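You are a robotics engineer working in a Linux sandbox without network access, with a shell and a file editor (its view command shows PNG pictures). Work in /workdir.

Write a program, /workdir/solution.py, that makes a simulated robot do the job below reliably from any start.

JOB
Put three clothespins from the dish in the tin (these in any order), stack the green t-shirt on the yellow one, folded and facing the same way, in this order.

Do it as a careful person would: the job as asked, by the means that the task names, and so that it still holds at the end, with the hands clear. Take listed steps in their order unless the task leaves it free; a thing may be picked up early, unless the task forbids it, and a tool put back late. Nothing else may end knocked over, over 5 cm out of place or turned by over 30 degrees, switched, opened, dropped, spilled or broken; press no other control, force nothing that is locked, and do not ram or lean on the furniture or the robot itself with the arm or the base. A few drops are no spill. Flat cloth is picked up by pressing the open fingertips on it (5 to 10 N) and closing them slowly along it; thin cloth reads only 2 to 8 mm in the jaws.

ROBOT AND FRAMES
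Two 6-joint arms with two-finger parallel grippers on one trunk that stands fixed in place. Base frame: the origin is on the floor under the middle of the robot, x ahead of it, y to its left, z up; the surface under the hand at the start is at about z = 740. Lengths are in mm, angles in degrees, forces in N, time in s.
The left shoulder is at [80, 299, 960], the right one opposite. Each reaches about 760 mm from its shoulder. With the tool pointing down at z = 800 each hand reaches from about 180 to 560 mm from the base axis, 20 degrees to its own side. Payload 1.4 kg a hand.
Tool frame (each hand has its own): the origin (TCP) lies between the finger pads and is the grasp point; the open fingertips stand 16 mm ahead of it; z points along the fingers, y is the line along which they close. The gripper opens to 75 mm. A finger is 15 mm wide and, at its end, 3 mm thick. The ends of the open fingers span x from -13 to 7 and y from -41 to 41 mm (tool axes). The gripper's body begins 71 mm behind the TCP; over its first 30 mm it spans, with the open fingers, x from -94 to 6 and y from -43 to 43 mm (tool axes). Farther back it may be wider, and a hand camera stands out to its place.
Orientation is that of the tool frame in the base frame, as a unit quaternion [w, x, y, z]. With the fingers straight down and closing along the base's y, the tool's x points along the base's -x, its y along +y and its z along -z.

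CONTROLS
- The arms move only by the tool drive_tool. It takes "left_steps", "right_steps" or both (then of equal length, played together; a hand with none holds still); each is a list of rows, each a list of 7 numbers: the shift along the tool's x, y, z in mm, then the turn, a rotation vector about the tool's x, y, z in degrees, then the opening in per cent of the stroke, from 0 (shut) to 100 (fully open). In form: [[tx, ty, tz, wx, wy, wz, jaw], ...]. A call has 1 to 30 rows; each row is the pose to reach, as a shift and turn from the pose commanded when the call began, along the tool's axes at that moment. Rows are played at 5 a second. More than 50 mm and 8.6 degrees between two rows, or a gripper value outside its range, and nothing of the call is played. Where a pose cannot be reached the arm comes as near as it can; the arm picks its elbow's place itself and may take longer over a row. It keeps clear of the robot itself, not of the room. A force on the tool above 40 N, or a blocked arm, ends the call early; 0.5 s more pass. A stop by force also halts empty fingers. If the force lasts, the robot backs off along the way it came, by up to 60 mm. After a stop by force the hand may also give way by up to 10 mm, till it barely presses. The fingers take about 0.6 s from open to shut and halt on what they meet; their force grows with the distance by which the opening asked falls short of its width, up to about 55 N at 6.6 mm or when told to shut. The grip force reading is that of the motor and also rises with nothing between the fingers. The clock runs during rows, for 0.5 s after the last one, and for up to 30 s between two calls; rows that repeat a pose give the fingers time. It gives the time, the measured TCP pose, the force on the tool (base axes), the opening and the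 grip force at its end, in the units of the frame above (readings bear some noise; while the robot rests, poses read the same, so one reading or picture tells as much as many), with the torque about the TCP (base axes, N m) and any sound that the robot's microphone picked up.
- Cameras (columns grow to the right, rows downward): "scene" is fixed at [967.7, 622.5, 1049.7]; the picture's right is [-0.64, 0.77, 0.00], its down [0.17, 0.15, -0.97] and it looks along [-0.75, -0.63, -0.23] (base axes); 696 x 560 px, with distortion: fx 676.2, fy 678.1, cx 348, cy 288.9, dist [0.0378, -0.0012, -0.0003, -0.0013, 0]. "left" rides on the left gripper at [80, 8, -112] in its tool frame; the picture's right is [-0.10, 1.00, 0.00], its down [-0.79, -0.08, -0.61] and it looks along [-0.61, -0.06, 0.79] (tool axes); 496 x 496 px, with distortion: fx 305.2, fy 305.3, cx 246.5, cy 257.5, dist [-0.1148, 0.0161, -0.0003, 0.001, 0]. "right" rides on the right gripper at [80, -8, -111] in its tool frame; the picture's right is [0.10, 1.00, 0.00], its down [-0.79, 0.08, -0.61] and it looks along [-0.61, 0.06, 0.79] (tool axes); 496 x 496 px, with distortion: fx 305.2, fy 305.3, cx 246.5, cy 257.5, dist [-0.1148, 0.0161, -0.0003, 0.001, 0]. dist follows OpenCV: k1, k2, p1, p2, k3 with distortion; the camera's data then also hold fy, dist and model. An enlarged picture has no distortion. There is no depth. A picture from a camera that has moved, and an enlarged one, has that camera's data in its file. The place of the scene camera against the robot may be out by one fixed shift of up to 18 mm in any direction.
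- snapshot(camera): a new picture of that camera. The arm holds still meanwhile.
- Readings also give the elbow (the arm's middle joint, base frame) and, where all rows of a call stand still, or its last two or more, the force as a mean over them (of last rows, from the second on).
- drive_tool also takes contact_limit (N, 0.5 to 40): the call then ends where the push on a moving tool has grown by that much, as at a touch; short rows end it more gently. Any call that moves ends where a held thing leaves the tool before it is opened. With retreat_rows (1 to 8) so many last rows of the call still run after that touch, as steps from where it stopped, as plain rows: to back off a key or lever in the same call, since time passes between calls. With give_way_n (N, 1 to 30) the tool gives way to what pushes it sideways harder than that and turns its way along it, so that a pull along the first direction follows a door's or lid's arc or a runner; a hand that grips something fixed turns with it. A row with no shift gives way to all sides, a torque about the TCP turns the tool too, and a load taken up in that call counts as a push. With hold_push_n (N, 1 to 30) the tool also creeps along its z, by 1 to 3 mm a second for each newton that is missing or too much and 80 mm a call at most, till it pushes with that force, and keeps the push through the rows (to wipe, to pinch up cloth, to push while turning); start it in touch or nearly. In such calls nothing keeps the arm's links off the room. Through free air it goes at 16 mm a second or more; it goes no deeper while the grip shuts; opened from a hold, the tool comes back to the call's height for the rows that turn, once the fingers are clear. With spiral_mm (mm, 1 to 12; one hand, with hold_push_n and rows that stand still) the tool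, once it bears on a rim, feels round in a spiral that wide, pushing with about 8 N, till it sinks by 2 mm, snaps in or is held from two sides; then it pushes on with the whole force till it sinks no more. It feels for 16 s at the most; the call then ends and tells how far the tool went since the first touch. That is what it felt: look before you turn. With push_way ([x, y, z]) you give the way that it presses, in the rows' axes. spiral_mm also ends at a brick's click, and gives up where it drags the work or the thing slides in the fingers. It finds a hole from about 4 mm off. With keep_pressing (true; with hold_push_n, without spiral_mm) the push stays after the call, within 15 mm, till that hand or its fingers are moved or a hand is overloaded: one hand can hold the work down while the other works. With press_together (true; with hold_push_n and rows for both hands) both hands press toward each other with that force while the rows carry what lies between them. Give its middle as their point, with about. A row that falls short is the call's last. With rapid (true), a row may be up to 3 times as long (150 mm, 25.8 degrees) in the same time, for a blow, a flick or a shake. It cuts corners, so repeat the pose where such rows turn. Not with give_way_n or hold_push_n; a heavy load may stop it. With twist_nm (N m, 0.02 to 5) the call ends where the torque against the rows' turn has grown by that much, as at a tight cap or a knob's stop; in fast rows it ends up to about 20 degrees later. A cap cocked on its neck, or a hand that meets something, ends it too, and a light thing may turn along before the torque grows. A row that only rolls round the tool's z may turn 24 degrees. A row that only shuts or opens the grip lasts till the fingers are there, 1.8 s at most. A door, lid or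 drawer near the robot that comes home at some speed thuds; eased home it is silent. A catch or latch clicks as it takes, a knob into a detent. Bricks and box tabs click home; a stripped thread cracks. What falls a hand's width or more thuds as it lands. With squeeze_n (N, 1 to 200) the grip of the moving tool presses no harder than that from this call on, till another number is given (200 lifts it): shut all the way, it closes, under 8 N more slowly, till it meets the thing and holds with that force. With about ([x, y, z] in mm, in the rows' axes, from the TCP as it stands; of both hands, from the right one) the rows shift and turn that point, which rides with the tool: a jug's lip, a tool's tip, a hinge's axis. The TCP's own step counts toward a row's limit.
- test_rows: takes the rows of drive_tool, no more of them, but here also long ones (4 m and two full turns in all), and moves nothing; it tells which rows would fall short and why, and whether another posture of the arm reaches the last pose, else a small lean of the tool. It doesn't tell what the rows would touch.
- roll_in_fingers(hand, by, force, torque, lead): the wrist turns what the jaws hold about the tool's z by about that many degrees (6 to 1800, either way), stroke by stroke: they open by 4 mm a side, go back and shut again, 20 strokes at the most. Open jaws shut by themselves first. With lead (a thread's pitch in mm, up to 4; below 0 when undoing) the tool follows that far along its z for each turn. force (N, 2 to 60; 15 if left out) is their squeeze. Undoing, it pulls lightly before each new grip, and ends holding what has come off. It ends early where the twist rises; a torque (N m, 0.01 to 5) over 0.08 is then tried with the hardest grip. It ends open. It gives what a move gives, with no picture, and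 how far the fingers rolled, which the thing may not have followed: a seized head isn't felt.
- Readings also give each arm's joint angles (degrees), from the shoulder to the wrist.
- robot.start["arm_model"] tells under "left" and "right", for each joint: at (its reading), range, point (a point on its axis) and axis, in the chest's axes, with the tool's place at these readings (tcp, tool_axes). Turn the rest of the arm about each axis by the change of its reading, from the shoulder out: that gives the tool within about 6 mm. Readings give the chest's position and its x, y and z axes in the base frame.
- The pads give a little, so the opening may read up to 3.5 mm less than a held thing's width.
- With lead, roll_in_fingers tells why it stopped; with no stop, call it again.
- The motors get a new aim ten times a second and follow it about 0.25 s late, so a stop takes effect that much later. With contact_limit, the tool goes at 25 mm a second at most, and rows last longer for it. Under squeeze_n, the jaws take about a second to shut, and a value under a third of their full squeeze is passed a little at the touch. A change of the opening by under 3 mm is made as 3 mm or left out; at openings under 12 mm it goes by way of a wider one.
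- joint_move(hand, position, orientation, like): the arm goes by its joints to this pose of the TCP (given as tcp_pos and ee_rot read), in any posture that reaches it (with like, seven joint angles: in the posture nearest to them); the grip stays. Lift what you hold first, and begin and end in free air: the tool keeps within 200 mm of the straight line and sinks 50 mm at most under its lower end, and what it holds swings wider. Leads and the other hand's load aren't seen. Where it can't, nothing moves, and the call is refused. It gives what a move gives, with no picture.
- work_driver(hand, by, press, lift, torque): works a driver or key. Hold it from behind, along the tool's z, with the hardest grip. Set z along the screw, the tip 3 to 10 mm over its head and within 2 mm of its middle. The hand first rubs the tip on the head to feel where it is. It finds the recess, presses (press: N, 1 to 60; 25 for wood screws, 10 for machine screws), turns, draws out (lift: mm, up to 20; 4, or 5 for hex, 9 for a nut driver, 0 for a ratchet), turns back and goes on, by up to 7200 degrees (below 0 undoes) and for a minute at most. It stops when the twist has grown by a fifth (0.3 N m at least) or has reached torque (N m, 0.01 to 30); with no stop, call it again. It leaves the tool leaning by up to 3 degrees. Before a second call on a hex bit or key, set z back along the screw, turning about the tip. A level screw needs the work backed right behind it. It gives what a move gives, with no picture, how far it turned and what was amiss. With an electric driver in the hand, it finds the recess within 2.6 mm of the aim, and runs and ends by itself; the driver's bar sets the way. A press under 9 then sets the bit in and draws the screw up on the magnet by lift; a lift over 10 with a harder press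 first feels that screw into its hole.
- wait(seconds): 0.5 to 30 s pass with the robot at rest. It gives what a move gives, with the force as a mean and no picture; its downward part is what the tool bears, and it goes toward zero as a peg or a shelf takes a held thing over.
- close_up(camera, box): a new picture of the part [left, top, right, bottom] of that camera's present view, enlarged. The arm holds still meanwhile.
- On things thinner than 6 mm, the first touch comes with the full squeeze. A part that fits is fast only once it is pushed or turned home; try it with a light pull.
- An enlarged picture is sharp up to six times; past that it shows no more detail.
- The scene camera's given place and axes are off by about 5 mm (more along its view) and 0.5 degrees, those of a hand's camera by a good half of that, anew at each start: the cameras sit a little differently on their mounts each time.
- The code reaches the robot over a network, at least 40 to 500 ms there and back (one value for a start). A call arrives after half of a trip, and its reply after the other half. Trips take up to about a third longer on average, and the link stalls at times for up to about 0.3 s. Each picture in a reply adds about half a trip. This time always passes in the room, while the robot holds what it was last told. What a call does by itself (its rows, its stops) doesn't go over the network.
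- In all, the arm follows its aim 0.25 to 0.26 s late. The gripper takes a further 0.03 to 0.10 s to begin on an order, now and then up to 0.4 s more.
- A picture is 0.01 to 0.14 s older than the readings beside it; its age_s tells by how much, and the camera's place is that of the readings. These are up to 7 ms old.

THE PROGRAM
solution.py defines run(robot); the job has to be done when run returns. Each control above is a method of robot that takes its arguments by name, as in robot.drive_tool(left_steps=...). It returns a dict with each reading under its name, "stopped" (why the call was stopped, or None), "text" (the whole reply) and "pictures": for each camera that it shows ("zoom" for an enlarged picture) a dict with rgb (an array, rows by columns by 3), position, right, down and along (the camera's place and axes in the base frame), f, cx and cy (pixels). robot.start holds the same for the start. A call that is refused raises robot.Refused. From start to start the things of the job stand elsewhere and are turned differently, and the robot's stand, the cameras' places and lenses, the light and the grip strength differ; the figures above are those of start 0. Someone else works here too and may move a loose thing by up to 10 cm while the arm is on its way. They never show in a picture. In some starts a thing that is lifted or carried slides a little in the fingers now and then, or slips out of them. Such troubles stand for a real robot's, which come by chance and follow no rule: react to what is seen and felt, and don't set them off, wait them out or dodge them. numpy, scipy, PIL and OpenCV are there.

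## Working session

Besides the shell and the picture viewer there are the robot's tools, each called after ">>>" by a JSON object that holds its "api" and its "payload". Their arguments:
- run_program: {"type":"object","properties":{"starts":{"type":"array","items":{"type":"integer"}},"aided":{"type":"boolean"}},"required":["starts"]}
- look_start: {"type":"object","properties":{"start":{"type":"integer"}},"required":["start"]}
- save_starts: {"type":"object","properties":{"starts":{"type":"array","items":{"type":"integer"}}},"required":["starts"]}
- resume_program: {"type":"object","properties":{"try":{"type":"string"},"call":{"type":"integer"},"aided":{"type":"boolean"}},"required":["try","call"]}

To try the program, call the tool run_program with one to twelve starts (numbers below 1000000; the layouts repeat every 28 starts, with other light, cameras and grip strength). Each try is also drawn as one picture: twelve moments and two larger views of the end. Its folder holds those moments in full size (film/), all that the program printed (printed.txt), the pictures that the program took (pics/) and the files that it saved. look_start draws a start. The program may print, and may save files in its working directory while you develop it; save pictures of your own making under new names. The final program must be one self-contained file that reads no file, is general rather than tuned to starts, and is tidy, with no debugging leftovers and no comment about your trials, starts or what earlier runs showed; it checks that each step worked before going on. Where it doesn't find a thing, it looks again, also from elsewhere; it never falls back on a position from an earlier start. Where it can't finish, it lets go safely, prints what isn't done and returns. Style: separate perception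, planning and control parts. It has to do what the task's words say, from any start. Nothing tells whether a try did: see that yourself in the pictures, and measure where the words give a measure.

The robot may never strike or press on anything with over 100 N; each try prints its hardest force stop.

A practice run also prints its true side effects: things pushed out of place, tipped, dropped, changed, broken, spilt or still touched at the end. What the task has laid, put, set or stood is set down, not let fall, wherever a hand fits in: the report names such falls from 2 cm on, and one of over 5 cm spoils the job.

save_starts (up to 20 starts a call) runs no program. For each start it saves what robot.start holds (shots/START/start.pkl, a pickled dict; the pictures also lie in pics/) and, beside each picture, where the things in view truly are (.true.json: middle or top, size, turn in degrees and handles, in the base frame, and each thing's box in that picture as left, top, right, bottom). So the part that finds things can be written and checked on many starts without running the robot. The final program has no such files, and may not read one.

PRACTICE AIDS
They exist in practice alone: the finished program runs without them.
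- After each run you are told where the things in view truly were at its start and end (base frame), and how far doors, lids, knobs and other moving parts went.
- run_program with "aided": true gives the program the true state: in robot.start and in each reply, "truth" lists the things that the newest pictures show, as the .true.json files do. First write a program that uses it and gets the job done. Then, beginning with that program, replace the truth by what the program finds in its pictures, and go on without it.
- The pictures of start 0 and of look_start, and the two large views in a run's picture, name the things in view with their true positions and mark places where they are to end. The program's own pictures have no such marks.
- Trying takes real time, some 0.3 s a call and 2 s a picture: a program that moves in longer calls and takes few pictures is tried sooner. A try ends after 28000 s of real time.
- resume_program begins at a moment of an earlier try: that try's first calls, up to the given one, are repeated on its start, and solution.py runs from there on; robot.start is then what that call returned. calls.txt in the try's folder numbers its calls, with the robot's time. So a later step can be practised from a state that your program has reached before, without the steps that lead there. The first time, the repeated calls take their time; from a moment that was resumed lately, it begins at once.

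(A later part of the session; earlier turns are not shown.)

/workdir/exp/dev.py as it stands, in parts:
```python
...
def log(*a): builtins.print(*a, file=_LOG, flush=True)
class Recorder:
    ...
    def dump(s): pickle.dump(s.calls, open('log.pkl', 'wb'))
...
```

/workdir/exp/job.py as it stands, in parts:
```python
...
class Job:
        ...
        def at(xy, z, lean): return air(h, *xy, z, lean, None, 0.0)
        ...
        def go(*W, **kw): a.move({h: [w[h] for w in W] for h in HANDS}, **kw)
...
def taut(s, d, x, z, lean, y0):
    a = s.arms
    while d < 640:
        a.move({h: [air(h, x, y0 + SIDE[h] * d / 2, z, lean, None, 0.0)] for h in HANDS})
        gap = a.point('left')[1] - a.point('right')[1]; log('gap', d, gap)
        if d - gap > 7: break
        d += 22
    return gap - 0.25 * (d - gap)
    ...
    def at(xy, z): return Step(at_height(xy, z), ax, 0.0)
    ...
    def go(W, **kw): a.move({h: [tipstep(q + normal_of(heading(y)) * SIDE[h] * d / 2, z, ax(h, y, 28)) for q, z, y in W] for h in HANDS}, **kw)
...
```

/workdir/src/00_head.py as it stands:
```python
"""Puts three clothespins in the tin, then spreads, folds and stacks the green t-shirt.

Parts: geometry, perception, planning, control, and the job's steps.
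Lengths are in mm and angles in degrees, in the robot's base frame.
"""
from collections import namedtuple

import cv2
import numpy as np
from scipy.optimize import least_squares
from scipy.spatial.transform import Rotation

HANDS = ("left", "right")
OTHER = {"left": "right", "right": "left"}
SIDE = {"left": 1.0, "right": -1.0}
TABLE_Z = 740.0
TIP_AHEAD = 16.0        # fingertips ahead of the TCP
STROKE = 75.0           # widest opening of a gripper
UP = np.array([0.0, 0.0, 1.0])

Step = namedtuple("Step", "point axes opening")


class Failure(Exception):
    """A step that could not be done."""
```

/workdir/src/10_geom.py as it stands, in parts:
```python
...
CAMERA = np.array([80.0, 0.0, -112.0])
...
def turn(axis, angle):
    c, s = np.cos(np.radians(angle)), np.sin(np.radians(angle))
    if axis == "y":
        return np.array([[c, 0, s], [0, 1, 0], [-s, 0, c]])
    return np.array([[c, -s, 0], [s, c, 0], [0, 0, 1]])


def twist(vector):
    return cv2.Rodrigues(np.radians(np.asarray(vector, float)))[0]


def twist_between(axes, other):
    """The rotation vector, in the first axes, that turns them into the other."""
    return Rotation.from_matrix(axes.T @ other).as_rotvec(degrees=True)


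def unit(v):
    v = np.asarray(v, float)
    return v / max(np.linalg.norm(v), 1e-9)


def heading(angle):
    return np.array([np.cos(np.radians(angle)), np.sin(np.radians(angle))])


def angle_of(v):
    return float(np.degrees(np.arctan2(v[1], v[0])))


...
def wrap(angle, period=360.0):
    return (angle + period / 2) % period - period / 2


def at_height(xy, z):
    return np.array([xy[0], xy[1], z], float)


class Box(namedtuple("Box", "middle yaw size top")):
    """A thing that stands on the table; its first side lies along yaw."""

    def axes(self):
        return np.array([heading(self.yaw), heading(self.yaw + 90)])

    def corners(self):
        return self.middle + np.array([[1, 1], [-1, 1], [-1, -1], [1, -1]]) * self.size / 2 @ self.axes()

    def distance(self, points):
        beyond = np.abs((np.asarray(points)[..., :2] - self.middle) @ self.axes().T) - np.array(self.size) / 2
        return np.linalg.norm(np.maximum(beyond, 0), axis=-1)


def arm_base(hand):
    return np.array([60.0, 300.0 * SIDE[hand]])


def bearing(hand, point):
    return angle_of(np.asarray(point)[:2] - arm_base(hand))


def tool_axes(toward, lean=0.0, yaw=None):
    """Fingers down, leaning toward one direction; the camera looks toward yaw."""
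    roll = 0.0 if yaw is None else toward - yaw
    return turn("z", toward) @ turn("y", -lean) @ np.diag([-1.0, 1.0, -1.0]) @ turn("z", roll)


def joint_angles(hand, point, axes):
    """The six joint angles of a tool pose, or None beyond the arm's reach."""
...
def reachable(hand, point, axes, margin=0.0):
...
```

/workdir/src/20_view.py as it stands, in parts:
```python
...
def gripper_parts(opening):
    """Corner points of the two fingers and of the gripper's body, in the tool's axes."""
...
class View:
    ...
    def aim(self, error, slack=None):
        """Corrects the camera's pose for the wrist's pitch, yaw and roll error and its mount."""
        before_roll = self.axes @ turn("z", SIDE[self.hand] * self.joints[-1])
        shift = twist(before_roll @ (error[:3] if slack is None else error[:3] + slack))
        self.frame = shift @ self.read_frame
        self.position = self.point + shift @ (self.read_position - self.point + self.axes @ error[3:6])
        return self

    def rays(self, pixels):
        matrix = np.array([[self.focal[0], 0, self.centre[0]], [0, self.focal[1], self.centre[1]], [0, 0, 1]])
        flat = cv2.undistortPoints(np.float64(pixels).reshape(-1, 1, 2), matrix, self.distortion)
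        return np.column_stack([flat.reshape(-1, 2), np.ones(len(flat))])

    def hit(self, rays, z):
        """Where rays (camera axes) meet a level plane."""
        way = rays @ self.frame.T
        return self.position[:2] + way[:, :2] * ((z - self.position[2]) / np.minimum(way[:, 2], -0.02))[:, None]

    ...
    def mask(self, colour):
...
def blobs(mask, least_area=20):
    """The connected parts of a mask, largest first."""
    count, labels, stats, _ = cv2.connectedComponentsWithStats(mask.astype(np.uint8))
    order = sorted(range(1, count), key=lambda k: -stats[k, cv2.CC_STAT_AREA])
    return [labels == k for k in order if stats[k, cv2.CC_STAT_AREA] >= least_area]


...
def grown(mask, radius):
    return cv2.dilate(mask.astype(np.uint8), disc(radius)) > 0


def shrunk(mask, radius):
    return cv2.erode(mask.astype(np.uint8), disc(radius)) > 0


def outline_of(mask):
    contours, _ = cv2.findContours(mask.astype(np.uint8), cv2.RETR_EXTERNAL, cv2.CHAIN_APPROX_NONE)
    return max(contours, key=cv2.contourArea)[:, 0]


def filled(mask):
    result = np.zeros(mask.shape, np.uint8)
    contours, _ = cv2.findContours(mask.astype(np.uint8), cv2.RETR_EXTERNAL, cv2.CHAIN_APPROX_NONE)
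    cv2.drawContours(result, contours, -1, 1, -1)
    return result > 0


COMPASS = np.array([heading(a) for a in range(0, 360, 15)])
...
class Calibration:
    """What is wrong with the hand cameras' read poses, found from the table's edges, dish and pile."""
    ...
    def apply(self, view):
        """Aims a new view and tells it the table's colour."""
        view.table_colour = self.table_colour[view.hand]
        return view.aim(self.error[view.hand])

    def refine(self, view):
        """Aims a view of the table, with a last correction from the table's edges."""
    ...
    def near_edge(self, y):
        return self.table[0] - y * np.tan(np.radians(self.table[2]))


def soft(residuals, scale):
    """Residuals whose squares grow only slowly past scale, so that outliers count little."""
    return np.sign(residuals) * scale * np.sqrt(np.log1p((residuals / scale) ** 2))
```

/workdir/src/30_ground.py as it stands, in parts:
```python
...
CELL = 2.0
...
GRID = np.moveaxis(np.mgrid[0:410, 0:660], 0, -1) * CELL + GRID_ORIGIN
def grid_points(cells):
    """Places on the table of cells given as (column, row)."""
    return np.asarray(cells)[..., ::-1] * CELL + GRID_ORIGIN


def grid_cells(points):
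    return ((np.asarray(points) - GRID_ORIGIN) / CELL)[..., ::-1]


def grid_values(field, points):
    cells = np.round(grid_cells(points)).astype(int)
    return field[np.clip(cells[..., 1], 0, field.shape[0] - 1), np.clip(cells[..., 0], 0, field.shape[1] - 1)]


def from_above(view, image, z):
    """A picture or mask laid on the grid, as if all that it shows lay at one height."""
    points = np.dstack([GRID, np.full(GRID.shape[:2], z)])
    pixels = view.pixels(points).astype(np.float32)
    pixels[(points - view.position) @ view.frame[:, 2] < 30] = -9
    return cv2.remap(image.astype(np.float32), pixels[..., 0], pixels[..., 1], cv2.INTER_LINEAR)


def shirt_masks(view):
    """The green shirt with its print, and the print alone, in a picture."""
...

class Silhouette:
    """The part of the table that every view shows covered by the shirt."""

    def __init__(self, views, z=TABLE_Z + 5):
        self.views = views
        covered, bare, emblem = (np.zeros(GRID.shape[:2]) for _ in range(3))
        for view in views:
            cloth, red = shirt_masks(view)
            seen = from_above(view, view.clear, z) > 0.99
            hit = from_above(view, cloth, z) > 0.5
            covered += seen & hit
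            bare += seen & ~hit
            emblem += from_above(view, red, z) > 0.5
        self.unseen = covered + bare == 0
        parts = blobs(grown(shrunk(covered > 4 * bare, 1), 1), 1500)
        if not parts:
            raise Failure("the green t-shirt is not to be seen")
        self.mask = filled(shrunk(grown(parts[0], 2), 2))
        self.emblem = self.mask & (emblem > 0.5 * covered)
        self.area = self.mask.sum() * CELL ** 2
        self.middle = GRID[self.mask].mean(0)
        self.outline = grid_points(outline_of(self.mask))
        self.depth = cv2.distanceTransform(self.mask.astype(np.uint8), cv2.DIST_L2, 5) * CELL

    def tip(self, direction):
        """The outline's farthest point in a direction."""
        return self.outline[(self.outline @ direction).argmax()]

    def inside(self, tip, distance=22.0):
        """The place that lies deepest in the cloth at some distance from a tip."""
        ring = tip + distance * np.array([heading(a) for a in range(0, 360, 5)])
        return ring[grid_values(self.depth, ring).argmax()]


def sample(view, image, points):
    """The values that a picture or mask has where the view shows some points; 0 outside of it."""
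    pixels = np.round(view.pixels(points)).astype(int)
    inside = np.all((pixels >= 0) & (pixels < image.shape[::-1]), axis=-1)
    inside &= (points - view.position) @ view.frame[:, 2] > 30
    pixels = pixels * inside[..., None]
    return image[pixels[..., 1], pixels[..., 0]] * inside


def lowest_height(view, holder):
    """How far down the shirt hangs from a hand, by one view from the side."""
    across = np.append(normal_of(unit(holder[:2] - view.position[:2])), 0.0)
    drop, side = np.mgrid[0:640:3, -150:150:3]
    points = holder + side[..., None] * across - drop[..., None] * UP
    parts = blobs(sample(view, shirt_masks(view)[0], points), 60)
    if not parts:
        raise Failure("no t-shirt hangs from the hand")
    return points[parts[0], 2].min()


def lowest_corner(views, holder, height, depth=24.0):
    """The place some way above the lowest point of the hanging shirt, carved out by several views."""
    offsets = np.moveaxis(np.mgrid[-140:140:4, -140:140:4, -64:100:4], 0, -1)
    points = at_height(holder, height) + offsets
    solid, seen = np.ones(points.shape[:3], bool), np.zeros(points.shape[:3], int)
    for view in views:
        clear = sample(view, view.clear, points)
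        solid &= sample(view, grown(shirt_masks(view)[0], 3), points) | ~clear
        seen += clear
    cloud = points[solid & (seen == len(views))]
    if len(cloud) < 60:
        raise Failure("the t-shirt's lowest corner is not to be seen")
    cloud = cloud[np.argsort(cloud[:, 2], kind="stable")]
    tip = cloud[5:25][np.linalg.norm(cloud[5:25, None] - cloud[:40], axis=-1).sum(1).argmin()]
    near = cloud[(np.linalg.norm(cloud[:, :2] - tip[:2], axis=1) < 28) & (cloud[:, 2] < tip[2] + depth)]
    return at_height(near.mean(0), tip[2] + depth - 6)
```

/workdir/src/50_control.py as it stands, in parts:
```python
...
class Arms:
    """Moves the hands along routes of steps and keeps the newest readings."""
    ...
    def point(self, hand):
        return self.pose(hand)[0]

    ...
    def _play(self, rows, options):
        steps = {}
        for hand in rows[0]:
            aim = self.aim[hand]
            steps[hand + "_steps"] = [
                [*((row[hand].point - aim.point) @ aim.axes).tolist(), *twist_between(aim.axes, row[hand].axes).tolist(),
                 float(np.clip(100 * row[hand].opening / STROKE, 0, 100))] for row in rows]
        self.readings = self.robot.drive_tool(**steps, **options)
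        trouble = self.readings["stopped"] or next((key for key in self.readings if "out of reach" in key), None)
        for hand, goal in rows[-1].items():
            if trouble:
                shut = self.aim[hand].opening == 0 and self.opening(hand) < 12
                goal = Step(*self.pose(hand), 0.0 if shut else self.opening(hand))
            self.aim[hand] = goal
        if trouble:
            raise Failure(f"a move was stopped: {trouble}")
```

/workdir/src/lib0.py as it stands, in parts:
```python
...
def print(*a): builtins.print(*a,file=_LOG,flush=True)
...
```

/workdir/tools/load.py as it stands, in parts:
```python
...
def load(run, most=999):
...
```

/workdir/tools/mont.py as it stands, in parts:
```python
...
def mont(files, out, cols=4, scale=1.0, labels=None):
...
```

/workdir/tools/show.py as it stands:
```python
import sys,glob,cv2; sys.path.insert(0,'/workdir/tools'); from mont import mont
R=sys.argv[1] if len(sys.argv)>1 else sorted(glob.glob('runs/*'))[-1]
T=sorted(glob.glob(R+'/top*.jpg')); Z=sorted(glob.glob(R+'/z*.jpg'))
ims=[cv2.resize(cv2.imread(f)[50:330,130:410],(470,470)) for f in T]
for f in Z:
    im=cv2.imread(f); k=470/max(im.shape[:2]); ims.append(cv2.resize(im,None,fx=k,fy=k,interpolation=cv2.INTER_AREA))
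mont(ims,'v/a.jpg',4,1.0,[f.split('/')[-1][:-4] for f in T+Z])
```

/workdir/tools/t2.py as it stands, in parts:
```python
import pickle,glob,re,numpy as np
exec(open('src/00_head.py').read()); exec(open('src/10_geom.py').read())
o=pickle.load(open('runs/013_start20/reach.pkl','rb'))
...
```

View /workdir/v/a.jpg

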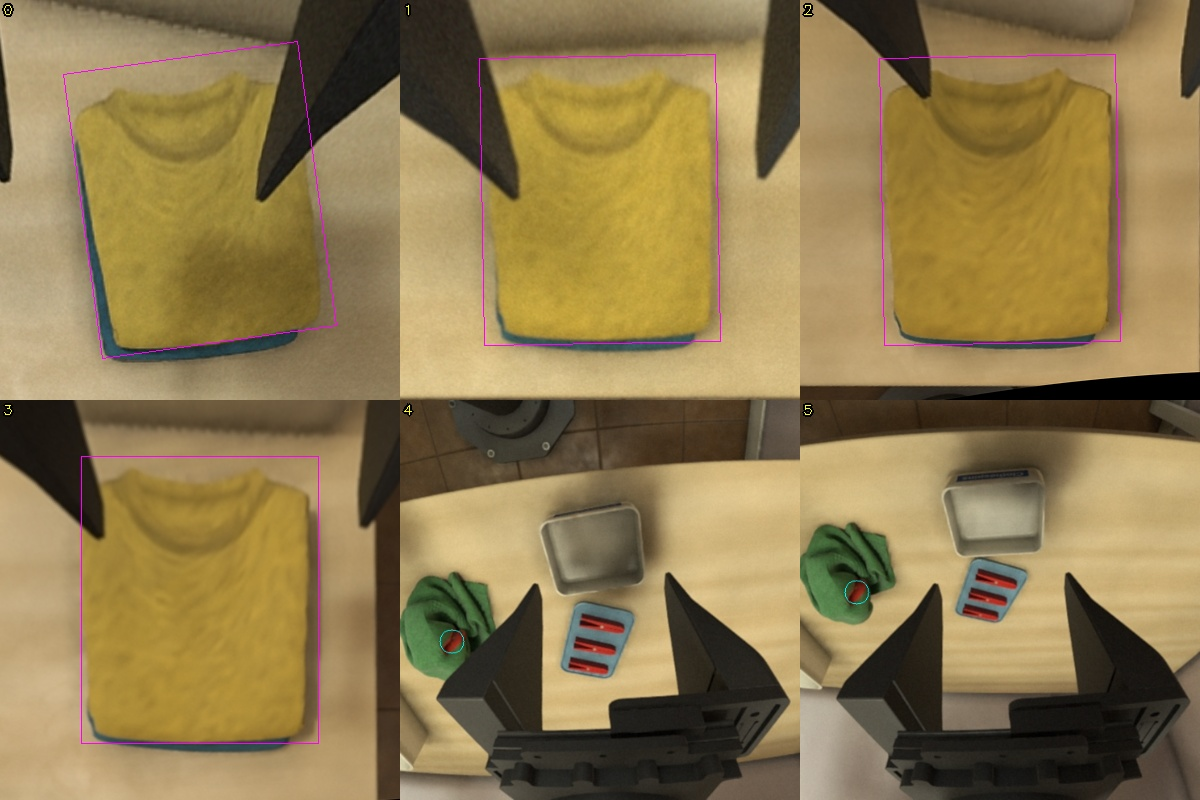

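```bash
cd /workdir; cat exp/e9.py; for r in 014 015 016; do echo "--- $r"; sed -n '/^def go(robot)/,$p' runs/${r}_start20/solution.py | tail -14; done; grep -v '^#' runs/016_start20/log.txt | cut -c1-260 | head -20; grep -v '^#' runs/018_start20/log.txt | cut -c1-400 | tail -12; python3 tools/show.py runs/018_start20
```

```text
def go(robot):
    a = Arms(robot); out = []
    a.move({'right': [air('right', 250, -450, 1000)], 'left': [air('left', 350, 200, 1000)]})
    aim = a.aim['left']
    def row(p, ax): return [*((p - aim.point) @ aim.axes).tolist(), *twist_between(aim.axes, ax).tolist(), 100.]
    for z in (770, 850, 950, 1050, 1180):
        for y in (100, -50, -150):
            for lean, yaw in ((0, 0), (0, -45), (0, -90), (20, 0), (20, -45), (40, 0), (40, -45), (40, -75), (70, -45)):
                ax = tool_axes(yaw, lean); xs = [x for x in range(420, 170, -10) if reachable('left', A([x, y, z], float), ax)]
                if len(xs) < 2: continue
                r = robot.test_rows(left_steps=[row(A([x, y, z], float), ax) for x in xs])
                out.append((z, y, lean, yaw, xs, r['text']))
    pickle.dump(out, open('reach.pkl', 'wb'))
--- 014
def go(robot):
    a = Arms(robot); a.move({h: [a.step(h, A([8, 0, 25.])), air(h, a.aim[h].point[0] + 20, a.aim[h].point[1] + SIDE[h] * 60, 950, 0, 0, 30)] for h in HANDS})
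    j = Job(robot); a = j.arms; tr = lambda: robot.truth.get('green t-shirt'); j.scene = robot.snapshot(camera='scene')['pictures']['scene']
    u = heading(5); v = normal_of(u); B = true_boxes(robot.truth)
    sil = j.look(); keep('packet', sil, [], tr()); peek(j, 'packet', at_height(sil.middle, 750), 200)
    edge = last_inside(sil, sil.middle, u)
    Y = robot.truth['folded yellow t-shirt']; pile = A(Y['centre'][:2])
    transfer(j, edge - u * 18, u, pile, Y['yaw'] + 90)
    pile_views(j, pile); log(tr())
--- 015
def go(robot):
    a = Arms(robot); a.move({h: [a.step(h, A([8, 0, 25.])), air(h, a.aim[h].point[0] + 20, a.aim[h].point[1] + SIDE[h] * 60, 900, 0, 0, 30)] for h in HANDS})
    j = Job(robot); a = j.arms; tr = lambda: robot.truth.get('green t-shirt'); j.scene = robot.snapshot(camera='scene')['pictures']['scene']
    u = heading(5); v = normal_of(u); B = true_boxes(robot.truth)
    sil = j.look(); keep('packet', sil, [], tr()); peek(j, 'packet', at_height(sil.middle, 750), 200)
    edge = last_inside(sil, sil.middle, u)
    Y = robot.truth['folded yellow t-shirt']; pile = A(Y['centre'][:2])
    transfer(j, edge - u * 18, u, pile, Y['yaw'] + 90)
    pile_views(j, pile); log(tr())
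--- 016
def go(robot):
    a = Arms(robot); a.move({h: [a.step(h, A([8, 0, 25.])), air(h, a.aim[h].point[0] + 20, a.aim[h].point[1] + SIDE[h] * 60, 900, 0, 0, 30)] for h in HANDS})
    robot.start = robot.last; j = Job(robot); a = j.arms; tr = lambda: robot.truth.get('green t-shirt'); j.scene = robot.snapshot(camera='scene')['pictures']['scene']
    u = heading(5); v = normal_of(u); B = true_boxes(robot.truth)
    sil = j.look(); keep('packet', sil, [], tr()); peek(j, 'packet', at_height(sil.middle, 750), 200)
    edge = last_inside(sil, sil.middle, u)
    Y = robot.truth['folded yellow t-shirt']; pile = A(Y['centre'][:2])
    transfer(j, edge - u * 18, u, pile, Y['yaw'] + 90)
    pile_views(j, pile); log(tr())
cal {'left': array([-0.8, -0.1, -3.6, -3.6,  1.4, -1. ]), 'right': array([ 0.4,  1.7, -0.8,  0.6, -2.9,  0.2])} [ 271.3 1112.4   -0.2] 0.3204778066933749
lane (-333.0, 133.0)
LOOK 1 packet area 37736 middle [ 350.9 -127. ] emblem 0 {'own_corners': [[272.0, -101.0, 778.0], [294.0, -184.0, 775.0], [346.0, -135.0, 764.0], [348.0, -160.0, 748.0]], 'neck': [265.0, -143.0, 729.0], 'lies_open': 0.25, 'top_z': 795.0}
pinch_at right [ 426.6 -120.4] (95.0, 0)
pinch gap {'right': array([ 0. , -0.2, 11.4])}
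GOT {'right': 6.6}
Traceback (most recent call last):
  File "solution.py", line 667, in run
    try: go(rec)
         ~~^^^^^
  File "solution.py", line 870, in go
    pile_views(j, pile); log(tr())
    ~~~~~~~~~~^^^^^^^^^
  File "solution.py", line 842, in pile_views
    a.move({'right': [air('right', pile[0] + dx, pile[1] + dy, z, 0)._replace(axes=tool_axes(yaw, lean))]}, rest=1)
    ~~~~~~^^^^^^^^^^^^^^^^^^^^^^^^^^^^^^^^^^^^^^^^^^^^^^^^^^^^^^^^^^^^^^^^^^^^^^^^^^^^^^^^^^^^^^^^^^^^^^^^^^^^^^^^^
  File "solution.py", line 580, in move
    self._play(rows[first:first + self.MOST_ROWS], options)
    ~~~~~~~~~~^^^^^^^^^^^^^^^^^^^^^^^^^^^^^^^^^^^^^^^^^^^^^
  File "solution.py", line 610, in _play
cal {'left': array([-0.7,  0. , -3.8, -3. ,  0.7, -1.9]), 'right': array([ 0.4,  1.7, -0.9, -0.7, -2.4,  0.6])} [ 271.6 1113.8    0. ] 0.24952952507113377
lane (-333.0, 133.0)
push lean -8
LOOK 1 packet area 37380 middle [ 349.9 -128.3] emblem 0 {'own_corners': [[272.0, -101.0, 778.0], [294.0, -184.0, 775.0], [346.0, -135.0, 764.0], [348.0, -160.0, 748.0]], 'neck': [265.0, -143.0, 729.0], 'lies_open': 0.25, 'top_z': 795.0}
name {'name': 'folded yellow t-shirt', 'centre': [429.0, -333.0, 771.0], 'size': [189.0, 229.0, 21.0], 'yaw': -86.0, 'tilt': 0, 'foot_top_z': [761.0, 782.0]} {'name': 'folded blue t-shirt', 'centre': [430.0, -329.0, 750.0], 'size': [189.0, 229.0, 21.0], 'yaw': -87.0, 'tilt': 0, 'foot_top_z': [738.0, 762.0]}
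pinch gap {'left': array([ 1.3, -1.3,  9.8]), 'right': array([0.8, 1.2, 8.1])}
GOT {'left': 6.3, 'right': 6.0}
{'name': 'green t-shirt', 'centre': [395.0, -329.0, 794.0], 'corners': [[316.0, -423.0, 802.0], [509.0, -442.0, 770.0], [490.0, -225.0, 786.0], [300.0, -242.0, 799.0]], 'top_z': 818.0, 'own_corners': [[493.0, -234.0, 779.0], [497.0, -440.0, 765.0], [418.0, -357.0, 787.0], [428.0, -351.0, 802.0]], 'lies_open': 0.3, 'neck': [497.0, -320.0, 785.0]}
push lean -8
{'name': 'green t-shirt', 'centre': [396.0, -429.0, 794.0], 'corners': [[314.0, -521.0, 801.0], [508.0, -544.0, 769.0], [496.0, -325.0, 783.0], [303.0, -340.0, 799.0]], 'top_z': 818.0, 'own_corners': [[498.0, -336.0, 778.0], [496.0, -542.0, 764.0], [419.0, -457.0, 787.0], [429.0, -452.0, 802.0]], 'lies_open': 0.3, 'neck': [499.0, -422.0, 784.0]}
```

View /workdir/v/a.jpg

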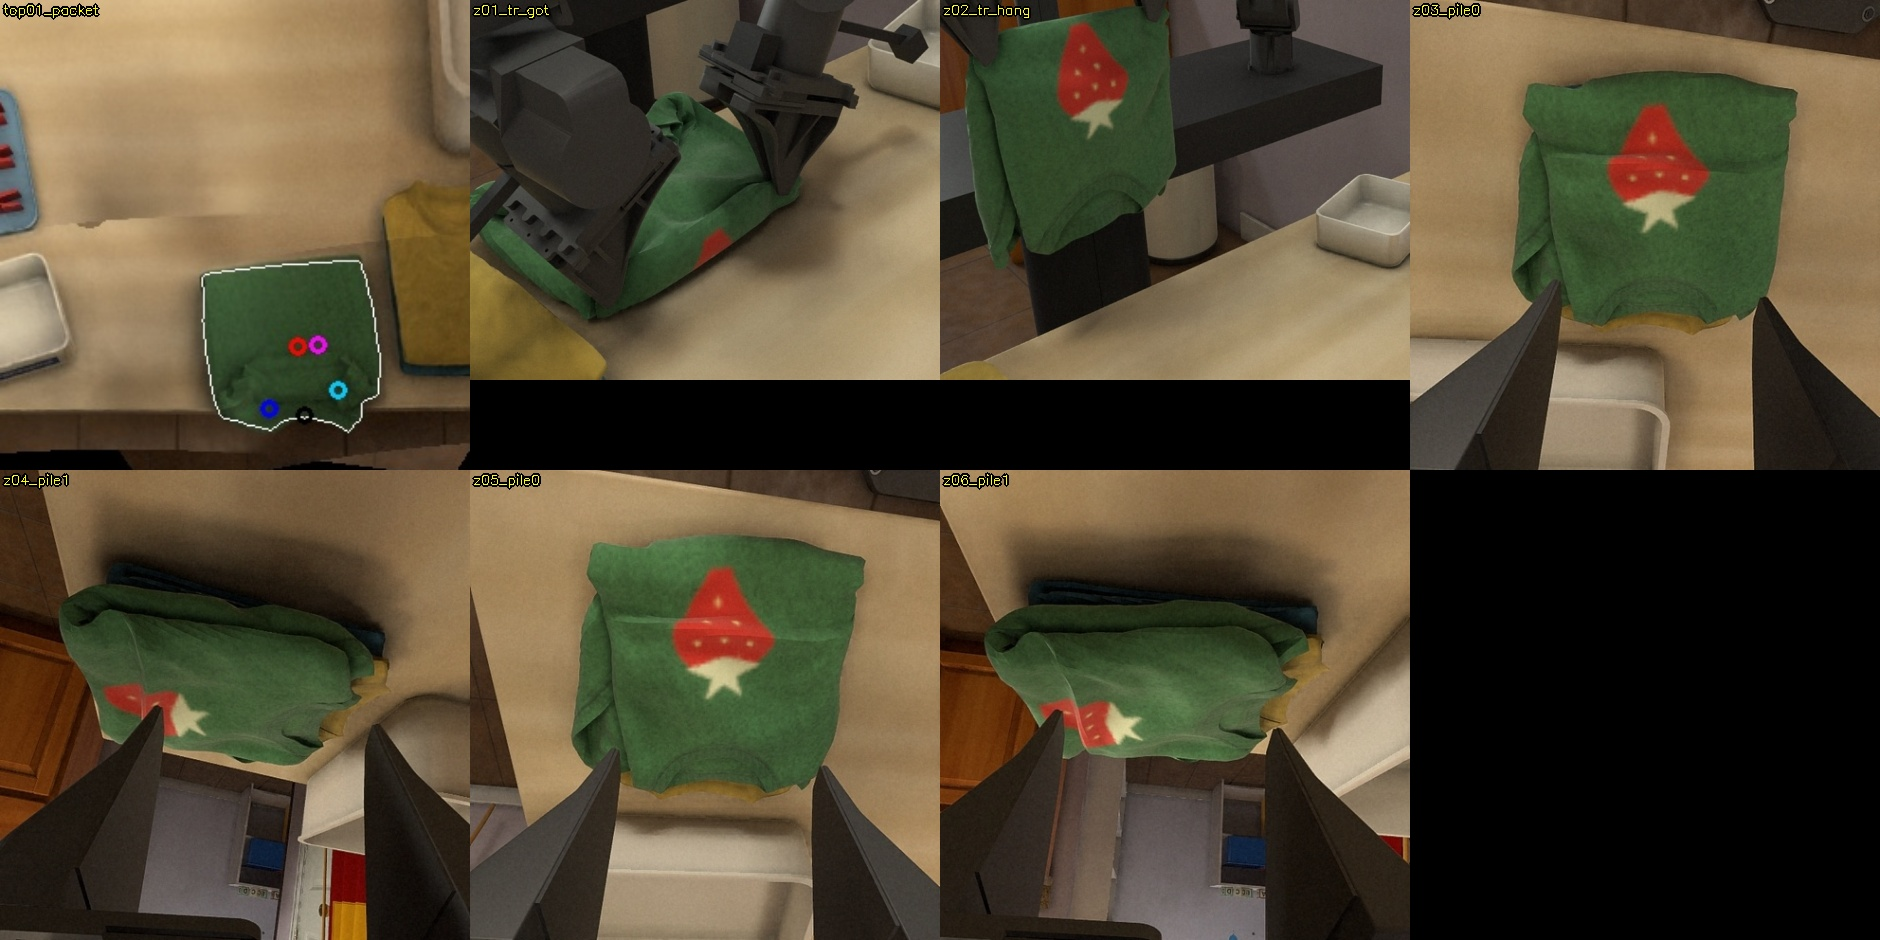

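```bash
cd /workdir; cat > src/35_things.py <<'E'
# ----------------------------------------------------------------------------
# Perception: tin, dish, pins, pile and basket
# ----------------------------------------------------------------------------

TIN = Box(None, None, (127.0, 107.0), TABLE_Z + 45)
DISH = Box(None, None, (168.0, 108.0), TABLE_Z + 8)
PIN = Box(None, None, (78.0, 18.0), TABLE_Z + 20)
PILE = Box(None, None, (203.0, 178.0), TABLE_Z + 42)    # from the fold to the shoulders
BASKET = Box(None, None, (324.0, 254.0), TABLE_Z + 100)
WORKTOP = ((220, -620), (680, 620))
BEHIND = ((560, -640), (920, 640))


def edge_field(view, z, image, where):
    """Strength and doubled direction of an image's edges, as complex numbers on the grid."""
    layers = cv2.GaussianBlur(from_above(view, np.dstack([where, image]), z), (0, 0), 0.6)
    slope = np.gradient(layers[..., 1:], axis=0) + 1j * np.gradient(layers[..., 1:], axis=1)
    strength = np.sqrt((np.abs(slope) ** 2).sum(-1)) + 1e-6
    return (slope ** 2).sum(-1) / strength / (strength + 0.08) * shrunk(layers[..., 0] > 0.99, 1)


def fit_outline(field, shape, region):
    """The box whose sides run along the most edges, and the mean strength of these."""
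    length, width = shape.size
    along, across = (np.linspace(-0.4 * size, 0.4 * size, int(size / 2)) for size in shape.size)
    sides = np.array([(s * length / 2, t, 1) for s in (-1, 1) for t in across]
                     + [(t, s * width / 2, -1) for s in (-1, 1) for t in along])
    reach = int(np.hypot(length, width) / 2 / CELL) + 1
    allowed = np.all((GRID >= region[0]) & (GRID <= region[1]), axis=-1)
    window = tuple(slice(max(cells.min() - reach, 0), cells.max() + reach) for cells in np.nonzero(allowed))
    field = cv2.GaussianBlur(np.dstack([field.real, field.imag])[window].astype(np.float32), (0, 0), 1.0)

    def best_place(yaw):
        kernel = np.zeros((2 * reach + 1,) * 2, np.float32)
        cells = np.round(sides[:, :2] @ [heading(yaw), heading(yaw + 90)] / CELL).astype(int) + reach
        np.add.at(kernel, tuple(cells.T), sides[:, 2] / len(sides))
        facing = cv2.transform(field, heading(2 * yaw)[None])
        scores = cv2.filter2D(facing, -1, kernel, borderType=cv2.BORDER_CONSTANT) * allowed[window]
        return float(scores.max()), yaw, int(scores.argmax())

    _, yaw, _ = max(best_place(yaw) for yaw in range(0, 180, 4))
    fit, yaw, cell = max(best_place(yaw + more) for more in np.arange(-3, 3.1, 0.75))
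    return shape._replace(middle=GRID[window].reshape(-1, 2)[cell], yaw=wrap(yaw, 180)), fit


def find_container(views, shape, region, least_fit):
    """An open, plain-coloured container, by the edges that the views show at the height of its rim."""
    field = 0
    for view in views:
        coloured = sum(view.mask(colour) for colour in ("green", "red", "yellow", "blue"))
        plain = view.clear & ~grown(shrunk(coloured, 1), 3)
        field = field + edge_field(view, shape.top - 1, np.log(view.rgb + 8.0), plain)
    box, fit = fit_outline(field, shape, region)
    return box if fit > least_fit else None


def find_slab(views, colour, shape, region, least_fit):
    """A flat, oblong thing, by the outline of its colour."""
    z = TABLE_Z + 0.78 * (shape.top - TABLE_Z)
    field = sum(edge_field(view, z, cv2.blur(np.float32(view.mask(colour)), (3, 3)), view.clear) for view in views)
    box, fit = fit_outline(field, shape, region)
    return box if fit > least_fit else None


def around(point, distance):
    return np.asarray(point)[:2] - distance, np.asarray(point)[:2] + distance


def find_pins(view):
    """The clothespins that a view shows whole and apart from one another."""
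    pins, hidden, cloth = [], grown(~view.clear, 2), grown(view.mask("green"), 3)
    for blob in blobs(shrunk(grown(view.mask("red"), 1), 1), 40):
        flat = view.hit(view.rays(outline_of(blob)), PIN.top - 7).astype(np.float32)
        middle, size, _ = cv2.minAreaRect(flat)
        if (66 < max(size) < 100 and 12 < min(size) < 46 and 200 < middle[0] < 760
                and not (blob & hidden).any() and cloth[grown(blob, 2) & ~blob].mean() < 0.4):
            moments = cv2.moments(flat)
            yaw = angle_of([moments["mu20"] - moments["mu02"], 2 * moments["mu11"]]) / 2
            pins.append(PIN._replace(middle=np.array(middle), yaw=yaw))
    return pins


def pins_inside(view, tin):
    """How many pins' worth of red a view from above shows in the tin."""
    red = from_above(view, view.mask("red"), PIN.top - 4)
    return float(red[tin.distance(GRID) == 0].sum()) * CELL ** 2 / np.prod(PIN.size)


class Scene:
    """Where the things stand on the table."""

    def __init__(self, views):
        self.calibration = Calibration(views)
        self.tin = find_container(views, TIN, WORKTOP, 1.0)
        self.basket = find_container(views, BASKET, BEHIND, 0.3)
        self.dish = find_slab(views, "blue", DISH, WORKTOP, 0.4)
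        self.pile = find_slab(views, "yellow", PILE, WORKTOP, 0.3)

    def missing(self):
        return [name for name in ("tin", "dish", "pile") if getattr(self, name) is None]

    def obstacles(self):
        """What a hand keeps off; the pile with room for its collars and for the shirt below."""
        pile = self.pile._replace(middle=self.pile.place(10, 0), size=np.add(self.pile.size, (26, 16)))
        return [box for box in (self.tin, self.dish, pile, self.basket) if box is not None]

    def lane(self):
        """The right and the left bound of the free table between pile and tin."""
        return self.pile.corners()[:, 1].max() + 10, self.tin.corners()[:, 1].min() - 5

    def lane_middle(self):
        return float(np.mean(self.lane()))


E
python3 - <<'E'
g=open('/workdir/src/10_geom.py').read()
i=g.index('class Box'); j=g.index('def arm_base')
g=g[:i]+'''class Box(namedtuple("Box", "middle yaw size top")):
    """A thing that stands on the table; its first side lies along yaw."""

    def axes(self):
        return np.array([heading(self.yaw), heading(self.yaw + 90)])

    def place(self, along, across):
        return self.middle + np.array([along, across]) @ self.axes()

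    def local(self, points):
        return (np.asarray(points)[..., :2] - self.middle) @ self.axes().T

    def corners(self):
        return self.middle + np.array([[1, 1], [-1, 1], [-1, -1], [1, -1]]) * self.size / 2 @ self.axes()

    def distance(self, points):
        return np.linalg.norm(np.maximum(np.abs(self.local(points)) - np.array(self.size) / 2, 0), axis=-1)


'''+g[j:]
open('/workdir/src/10_geom.py','w').write(g)
E
cat > /tmp/t.py <<'E'
exec(open('tools/load.py').read())
_fo=fit_outline; FIT=[]
def fit_outline(*a):
    r=_fo(*a); FIT.append(round(r[1],2)); return r
S={}
for run in sorted(glob.glob('runs/019_*'))+['runs/006_start20','runs/006_start25']:
    V,T=load(run,10); t=time.time(); FIT.clear(); sc=Scene(V)
    d=lambda B,n,off=0:(B.middle-T[n]['centre'][:2],round(float(wrap(B.yaw-T[n]['yaw']-off,180)),1)) if n in T and B else (None,)
    print(run[5:],'tin',*d(sc.tin,'tin'),'| dish',*d(sc.dish,'dish',90),'| pile',*d(sc.pile,'folded yellow t-shirt',90),'| basket',*d(sc.basket,'washing basket'),FIT,'t %.1f'%(time.time()-t)); FIT.clear()
    print('      single', *[x for k in (2,4,6,8) for x in d(find_container([V[k]],TIN,around(sc.tin.middle,120),0),'tin')],FIT)
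    sc.calibration.sightings=[]; S[int(run.split('start')[1])]=dict(tin=tuple(sc.tin),dish=tuple(sc.dish),pile=tuple(sc.pile),basket=tuple(sc.basket),table=sc.calibration.table)
pickle.dump(S,open('v/scenes.pkl','wb'))
E
timeout 500 python3 -u /tmp/t.py
```

```text
019_start0 tin [-4.  4.] 0.0 | dish [-4.  3.] 0.2 | pile [-10.  -2.] 0.8 | basket [-17.  15.] 0.2 [3.6, 1.01, 3.54, 1.6] t 13.1
      single [-4.  6.] 0.8 [-2.  4.] 0.8 [-2.  2.] 0.8 [-4.  4.] -0.8 [0.59, 0.5, 0.53, 0.54]
019_start1 tin [ 4. -1.] -0.8 | dish [7. 1.] 0.2 | pile [-3. -4.] 1.2 | basket [2. 6.] -0.2 [3.6, 0.72, 3.46, 1.75] t 13.1
      single [ 4. -1.] 0.0 [4. 3.] 0.8 [ 6. -1.] 0.0 [6. 3.] -0.8 [0.61, 0.53, 0.55, 0.58]
019_start12 tin [ 0. -3.] 0.2 | dish [-1. -5.] -0.5 | pile [-8. -1.] -1.0 | basket [-11.   4.] 0.5 [2.74, 1.3, 3.24, 2.15] t 12.7
      single [ 0. -5.] 0.2 [-2. -3.] 0.2 [ 2. -7.] 0.2 [ 0. -3.] 0.2 [0.43, 0.38, 0.38, 0.43]
019_start15 tin [ 2. -3.] -1.0 | dish [ 2. -3.] -0.2 | pile [-5. -3.] 0.5 | basket [-5.  2.] 0.5 [4.23, 0.62, 3.32, 0.83] t 14.1
      single [ 2. -3.] -1.0 [ 2. -1.] 0.5 [ 0. -1.] 0.5 [ 0. -1.] -0.2 [0.64, 0.48, 0.6, 0.58]
019_start19 tin [-5.  3.] 0.5 | dish [-3.  1.] -0.8 | pile [-6. -2.] 1.0 | basket [-2. 10.] 0.5 [3.52, 0.82, 2.55, 1.94] t 14.1
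      single [-5.  5.] 0.5 [-3.  3.] 2.8 [-1. -1.] -0.2 [-5.  3.] -0.2 [0.59, 0.54, 0.52, 0.6]
019_start2 tin [-4.  1.] -0.5 | dish [-4. -2.] -0.8 | pile [-12.   0.] 0.0 | basket [-56.  65.] 87.8 [3.63, 0.44, 3.28, 1.74] t 13.5
      single [-4. -7.] 0.5 [-4.  5.] -0.2 [-2. -1.] -0.5 [-2. -1.] 0.5 [0.58, 0.59, 0.49, 0.61]
019_start23 tin [-9.  3.] -0.5 | dish [-11.   5.] 0.2 | pile [-8.  1.] 0.0 | basket [-8.  5.] 0.2 [2.25, 1.04, 2.5, 1.95] t 14.4
      single [-23. -27.] 89.0 [-9. -1.] 1.0 [ -7. -27.] -0.5 [-11.   1.] 1.8 [0.24, 0.35, 0.29, 0.52]
019_start26 tin [-3.  6.] 1.8 | dish [-1. 11.] 1.8 | pile [ 2. -3.] -0.5 | basket None [3.74, 0.48, 3.18, 0.88] t 14.3
      single [-1. 10.] 1.0 [1. 4.] 1.8 [-1.  8.] -0.5 [-3.  8.] 1.8 [0.64, 0.55, 0.49, 0.66]
019_start27 tin [-3.  1.] 0.5 | dish [-4.  3.] 0.5 | pile [-5.  6.] 2.0 | basket [-5. 18.] 2.5 [4.04, 0.88, 3.55, 1.73] t 14.7
      single [-3.  3.] 0.5 [-1.  1.] 2.2 [-1.  1.] 1.5 [-5.  1.] 0.5 [0.61, 0.55, 0.51, 0.59]
019_start4 tin [-2.  0.] 0.0 | dish [-3.  1.] 0.5 | pile [-5. -3.] 2.2 | basket [-10.   7.] 0.5 [3.46, 0.53, 2.96, 1.11] t 14.0
      single [-2. -2.] 0.8 [-2.  4.] -0.8 [-2. -2.] 0.8 [-2.  0.] 0.8 [0.6, 0.56, 0.49, 0.6]
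019_start6 tin [-3.  3.] -0.2 | dish [-1.  2.] -0.5 | pile [-7. -1.] 2.0 | basket [-8.  9.] -0.5 [2.68, 1.27, 2.54, 2.16] t 14.0
      single [-3.  1.] 0.5 [-1.  3.] -0.2 [-3. -1.] -0.2 [-3.  3.] 1.2 [0.56, 0.58, 0.33, 0.57]
019_start9 tin [-6. -7.] 1.2 | dish [-7. -7.] 0.0 | pile [-13.  -3.] -1.0 | basket [-60.  28.] 87.2 [2.77, 1.01, 2.29, 2.04] t 16.0
      single [ -6. -11.] 1.2 [-6. -3.] 1.2 [-4. -9.] -2.0 [-6. -5.] 1.2 [0.56, 0.63, 0.37, 0.59]
006_start20 tin [-4.  1.] 1.8 | dish [-3. -1.] 0.2 | pile [-8. -8.] 2.8 | basket [-39.  42.] -88.2 [3.85, 0.51, 3.47, 1.2] t 16.3
      single [-6.  1.] 0.2 [-2.  1.] 1.8 [-2.  1.] 0.2 [-6.  1.] 0.2 [0.6, 0.52, 0.61, 0.58]
006_start25 tin [-2. -1.] -1.2 | dish [1. 0.] 0.5 | pile [-5.  2.] -1.0 | basket [-7. 13.] -0.5 [3.24, 0.99, 3.28, 1.7] t 15.8
      single [-2. -1.] 1.0 [-4.  1.] -1.2 [-2. -3.] -1.2 [-4.  1.] -1.2 [0.54, 0.56, 0.41, 0.53]
```

```bash
cd /workdir; python3 - <<'E'
p=open('src/30_ground.py').read()
i=p.index('    def inside(self, tip')
j=p.index('def sample(')
new='''    def inside(self, tip, distance):
        """The place that lies deepest in the cloth at some distance from a tip."""
        ring = tip + distance * np.array([heading(a) for a in range(0, 360, 5)])
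        return ring[grid_values(self.depth, ring).argmax()]

    def edge(self, start, way):
        """Where a line from a place on the shirt leaves it."""
        line = start + way * np.arange(300)[:, None]
        on_cloth = line[grid_values(self.mask, line)]
        if not len(on_cloth):
            raise Failure("the t-shirt does not lie as it should")
        return on_cloth[-1]

    def nearest(self, point):
        return self.outline[np.linalg.norm(self.outline - point, axis=1).argmin()]

    def shows_print(self):
        return self.emblem.sum() * CELL ** 2 > 500

    def box(self, yaw):
        """The box round the shirt, with small peaks left out."""
        axes = np.array([heading(yaw), heading(yaw + 90)])
        least, most = np.percentile(self.outline @ axes.T, (2, 98), axis=0)
        return Box((least + most) / 2 @ axes, yaw, most - least, None)


SHIRT_LENGTH = 425.0
HALF_SHIRT = np.array([(16, 0), (0, 55), (38, 152), (65, 222), (165, 192), (165, 152), (SHIRT_LENGTH, 146)], float)


class Flat(namedtuple("Flat", "collar yaw")):
    """The place of a shirt that lies flat; yaw points from its collar to its hem."""

    def axes(self):
        return np.array([heading(self.yaw), heading(self.yaw + 90)])

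    def place(self, along, across):
        return self.collar + np.array([along, across]) @ self.axes()

    def outline(self, pieces=1):
        corners = np.concatenate([HALF_SHIRT, HALF_SHIRT[:0:-1] * [1, -1]])
        shares = np.arange(pieces)[:, None] / pieces
        points = corners[:, None] + shares * (np.roll(corners, -1, axis=0) - corners)[:, None]
        return self.collar + points.reshape(-1, 2) @ self.axes()

    def mask(self):
        corners = np.round(grid_cells(self.outline())).astype(np.int32)
        return cv2.fillPoly(np.zeros(GRID.shape[:2], np.uint8), [corners], 1) > 0


def fit_flat(shirt, near_edge):
    """The flat shirt, collar toward the robot, that fits a silhouette best, and the area that does not fit."""
    outside = cv2.distanceTransform(np.uint8(~shirt.mask), cv2.DIST_L2, 5) * CELL
    signed = cv2.GaussianBlur(outside - shirt.depth, (0, 0), 1.5)

    def misfit(x):
        points = Flat(x[:2], x[2]).outline(8)
        cells = grid_cells(points).T[::-1]
        return soft(map_coordinates(signed, cells, order=1, mode="nearest"), 6.0) * on_table

    fits = []
    for yaw in (-20.0, 0.0, 20.0):
        start = Flat(shirt.middle - heading(yaw) * 205, yaw)
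        on_table = np.where(start.outline(8)[:, 0] > near_edge + 10, 1.0, 0.2)
        fits.append(least_squares(misfit, [*start.collar, yaw], x_scale=[3, 3, 1], max_nfev=40))
    x = min(fits, key=lambda fit: fit.cost).x
    flat = Flat(x[:2], x[2])
    wrong = (shrunk(flat.mask(), 6) & ~shirt.mask) | (shirt.mask & ~grown(flat.mask(), 6))
    return flat, float((wrong & (GRID[..., 0] > near_edge + 10)).sum() * CELL ** 2)


# ----------------------------------------------------------------------------
# Perception: the shirt as it hangs
# ----------------------------------------------------------------------------

'''
p=p[:i]+new+p[j:]
p=p.replace('''    """How far down the shirt hangs from a hand, by one view from the side."""''','''    """How far down the shirt hangs from a hand, by one view from the side; None if it is not in view."""''')
p=p.replace('''    if not parts:
        raise Failure("no t-shirt hangs from the hand")
    return points[parts[0], 2].min()''','''    return points[parts[0], 2].min() if parts else None''')
p=p.replace('''    if len(cloud) < 60:
        raise Failure("the t-shirt's lowest corner is not to be seen")''','''    if len(cloud) < 60:
        return None''')
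p=p.replace('carved out by several views."""','carved out by several views, or None."""')
open('src/30_ground.py','w').write(p)
h=open('src/00_head.py').read()
h=h.replace('from scipy.optimize','from scipy.ndimage import map_coordinates\nfrom scipy.optimize')
open('src/00_head.py','w').write(h)
c=open('src/50_control.py').read()
c=c.replace("self.opening(hand) < 12","self.opening(hand) < 26")
open('src/50_control.py','w').write(c)
E
cat > src/40_plan.py <<'E'
# ----------------------------------------------------------------------------
# Planning: poses of the hands, and the place to spread the shirt
# ----------------------------------------------------------------------------

def looking(hand, point, lean=0.0, yaw=None):
    return Step(np.array(point, float), tool_axes(bearing(hand, point), lean, yaw), STROKE)


def holding(hand, point, lean, roll=0.0):
    """A shut hand that leans away from its arm's base."""
    return Step(np.array(point, float), tool_axes(bearing(hand, point), lean) @ turn("z", roll), 0.0)


def facing(hand, spot, z, distance, lean, swing=0.0):
    """A hand whose camera looks from the side at what hangs over a spot."""
    toward = bearing(hand, spot) - SIDE[hand] * swing
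    axes = tool_axes(toward, lean)
    return Step(at_height(spot - heading(toward) * distance, z) - axes @ CAMERA, axes, STROKE)


def tips_at(spot, z, axes, opening=0.0):
    return Step(at_height(spot, z) - TIP_AHEAD * axes[:, 2], axes, opening)


def resting_on(spot, z, axes, opening):
    """The fingertips over a spot, with their lowest corner at a height."""
    return tips_at(spot, z - 7 * min(axes[2, 0], 0) + abs(axes[2, 1]) * opening / 2, axes, opening)


def shifted(step, shift, opening=None):
    return Step(step.point + shift, step.axes, step.opening if opening is None else opening)


def hand_points(step):
    """Points all over the outside of a gripper and its camera."""
    body, *fingers = gripper_parts(step.opening)
    shares = np.linspace(0, 1, 9)[:, None, None]
    points = [(finger[:4] + shares * (finger[4:] - finger[:4])).reshape(-1, 3) for finger in fingers]
    points.append((body[:4] + shares * (body[4:] - body[:4])).reshape(-1, 3))
    points.append(CAMERA + np.array([[x, y, z] for x in (-20, 20) for y in (-28, 28) for z in (-20, 20)]))
    return np.concatenate(points) @ step.axes.T + step.point


def is_free(hand, step, boxes, margin=7.0):
    """Whether the arm can go down to a step without touching any of the boxes."""
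    if not all(reachable(hand, step.point + rise * UP, step.axes, 2) for rise in (0, 30)):
        return False
    points = hand_points(step)
    return not any(np.any((box.distance(points) < margin) & (points[:, 2] < box.top + margin)) for box in boxes)


Pinch = namedtuple("Pinch", "step spot cost")


def plan_pinch(hand, start, inward, opening, yaw, play, boxes, deepest=48, z=TABLE_Z):
    """The handiest pose with both fingertips level, as near to a start as it can be; None if there is none."""
    choices = sorted((abs(off) + abs(lean), yaw + off, lean)
                     for off in range(-play, play + 1, 5) for lean in range(-12, 49, 3))
    for depth in range(0, deepest + 1, 4):
        spot = start + inward * depth
        for cost, toward, lean in choices:
            step = resting_on(spot, z, tool_axes(toward, lean), opening)
            if is_free(hand, step, boxes):
                return Pinch(step, spot, cost + 4 * depth)
    return None


def plan_tip_pinch(hand, shirt, tip, boxes, deepest=48):
    spot = shirt.inside(tip, 16)
    return plan_pinch(hand, spot, unit(spot - tip), 40.0, bearing(hand, spot), 45, boxes, deepest)


def plan_pick_up(shirt, boxes, skip=0):
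    """A hand and a pinch at one of the tips that stand out the most."""
    tips = []
    for tip in sorted((shirt.tip(way) for way in COMPASS), key=lambda tip: -np.linalg.norm(tip - shirt.middle)):
        if all(np.linalg.norm(tip - other) > 40 for other in tips):
            tips.append(tip)
    plans = []
    for tip in tips:
        for hand in HANDS:
            pinch = plan_tip_pinch(hand, shirt, tip, boxes, 8)
            if pinch is not None:
                askew = abs(wrap(angle_of(tip - shirt.middle) - bearing(hand, tip)))
                plans.append((pinch.cost + max(askew - 90, 0) / 2 - np.linalg.norm(tip - shirt.middle), hand, pinch))
    if not plans:
        raise Failure("no hand reaches the t-shirt")
    return sorted(plans, key=lambda plan: plan[0])[skip % len(plans)][1:]


def plan_cross_pick_up(shirt, flat, boxes):
    """A hand and a pinch at the sleeve on the other hand's side, which turns the shirt over when it is next laid."""
    along, across = flat.axes()
    plans = []
    for hand in HANDS:
        pinch = plan_tip_pinch(hand, shirt, shirt.tip(-SIDE[hand] * across - 0.3 * along), boxes)
        if pinch is not None:
            plans.append((pinch.cost + np.linalg.norm(pinch.spot - arm_base(hand)) / 10, hand, pinch))
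    if not plans:
        raise Failure("no hand reaches a sleeve")
    return min(plans, key=lambda plan: plan[0])[1:]


def plan_pin_grip(pin, boxes):
    """A hand and its most upright pose across a pin."""
    for lean in range(0, 40, 2):
        for hand in HANDS:
            toward = bearing(hand, pin.middle)
            for yaw in sorted((pin.yaw, pin.yaw + 180), key=lambda yaw: abs(wrap(yaw - toward))):
                step = resting_on(pin.middle, TABLE_Z + 5.5, tool_axes(toward, lean, yaw), 40.0)
                if is_free(hand, step, boxes, 3.0):
                    return hand, step
    raise Failure("no hand reaches a clothespin")


def plan_pin_place(hand, tin, number):
    """The pose that sets a pin across the tin, beside the others."""
    spot = tin.place((-27, 27, 0)[number % 3], 0)
    toward = bearing(hand, spot)
    yaw = toward + wrap(tin.yaw + 90 - toward, 180)
    return tips_at(spot, TABLE_Z + 7 + 3 * (number >= 2), tool_axes(toward, 0, yaw))


def plan_bed(scene):
    """Where the spread shirt has the most room, with its collar at the table's near edge."""
    def cost(flat):
        outline = flat.outline(4)
        hem = {hand: flat.place(SHIRT_LENGTH, SIDE[hand] * 146) for hand in HANDS}
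        lacking = [3 * (16 - scene.tin.distance(outline).min()), 12 - scene.dish.distance(outline).min(),
                   0.3 * (outline[:, 1].max() - outline[:, 1].min() - (outline[:, 1].max() - scene.lane()[0]) + 20)]
        lacking += [np.linalg.norm(hem[hand] - arm_base(hand)) - 655 for hand in HANDS]
        if scene.basket is not None:
            lacking.append(0.6 * (60 - scene.basket.distance(outline).min()))
        return np.square(np.maximum(lacking, 0)).sum() + flat.yaw ** 2 / 4 + (flat.collar[1] - scene.lane_middle()) ** 2 / 400

    right, left = scene.lane()
    return min((Flat(np.array([max(scene.calibration.near_edge(y) - 38, 222), y]), yaw)
                for y in np.arange(right + 130, left - 200, 4) for yaw in range(-9, 10, 1)), key=cost)


E
cat > src/55_skills.py <<'E'
class Worker:
    """The skills that the job is made of: looking, pinching, carrying and laying cloth."""

    PRESS = 5.5             # how far under the table's top a pinch is aimed
    LEAST_CLOTH = 0.8       # the thinnest grip that holds cloth

    def __init__(self, robot):
        self.arms = Arms(robot)
        self.scene = None

    # Looking

    def survey(self):
        views = [self.arms.view(hand) for hand in HANDS]
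        for rounds in ((((300, 170, 1060), 12, 0), ((300, -170, 1060), 12, 0),
                        ((360, 330, 980), 0, -25), ((340, -330, 1000), 0, 0),
                        ((400, 200, 930), 0, 35), ((380, -200, 950), 5, -45),
                        ((300, 280, 1000), 20, 5), ((320, -380, 1040), 15, -10)),
                       (((330, 440, 1020), 10, 0), ((330, -460, 1020), 10, 0),
                        ((430, 140, 1040), 25, 20), ((430, -140, 1040), 25, -20))):
            for poses in zip(rounds[::2], rounds[1::2]):
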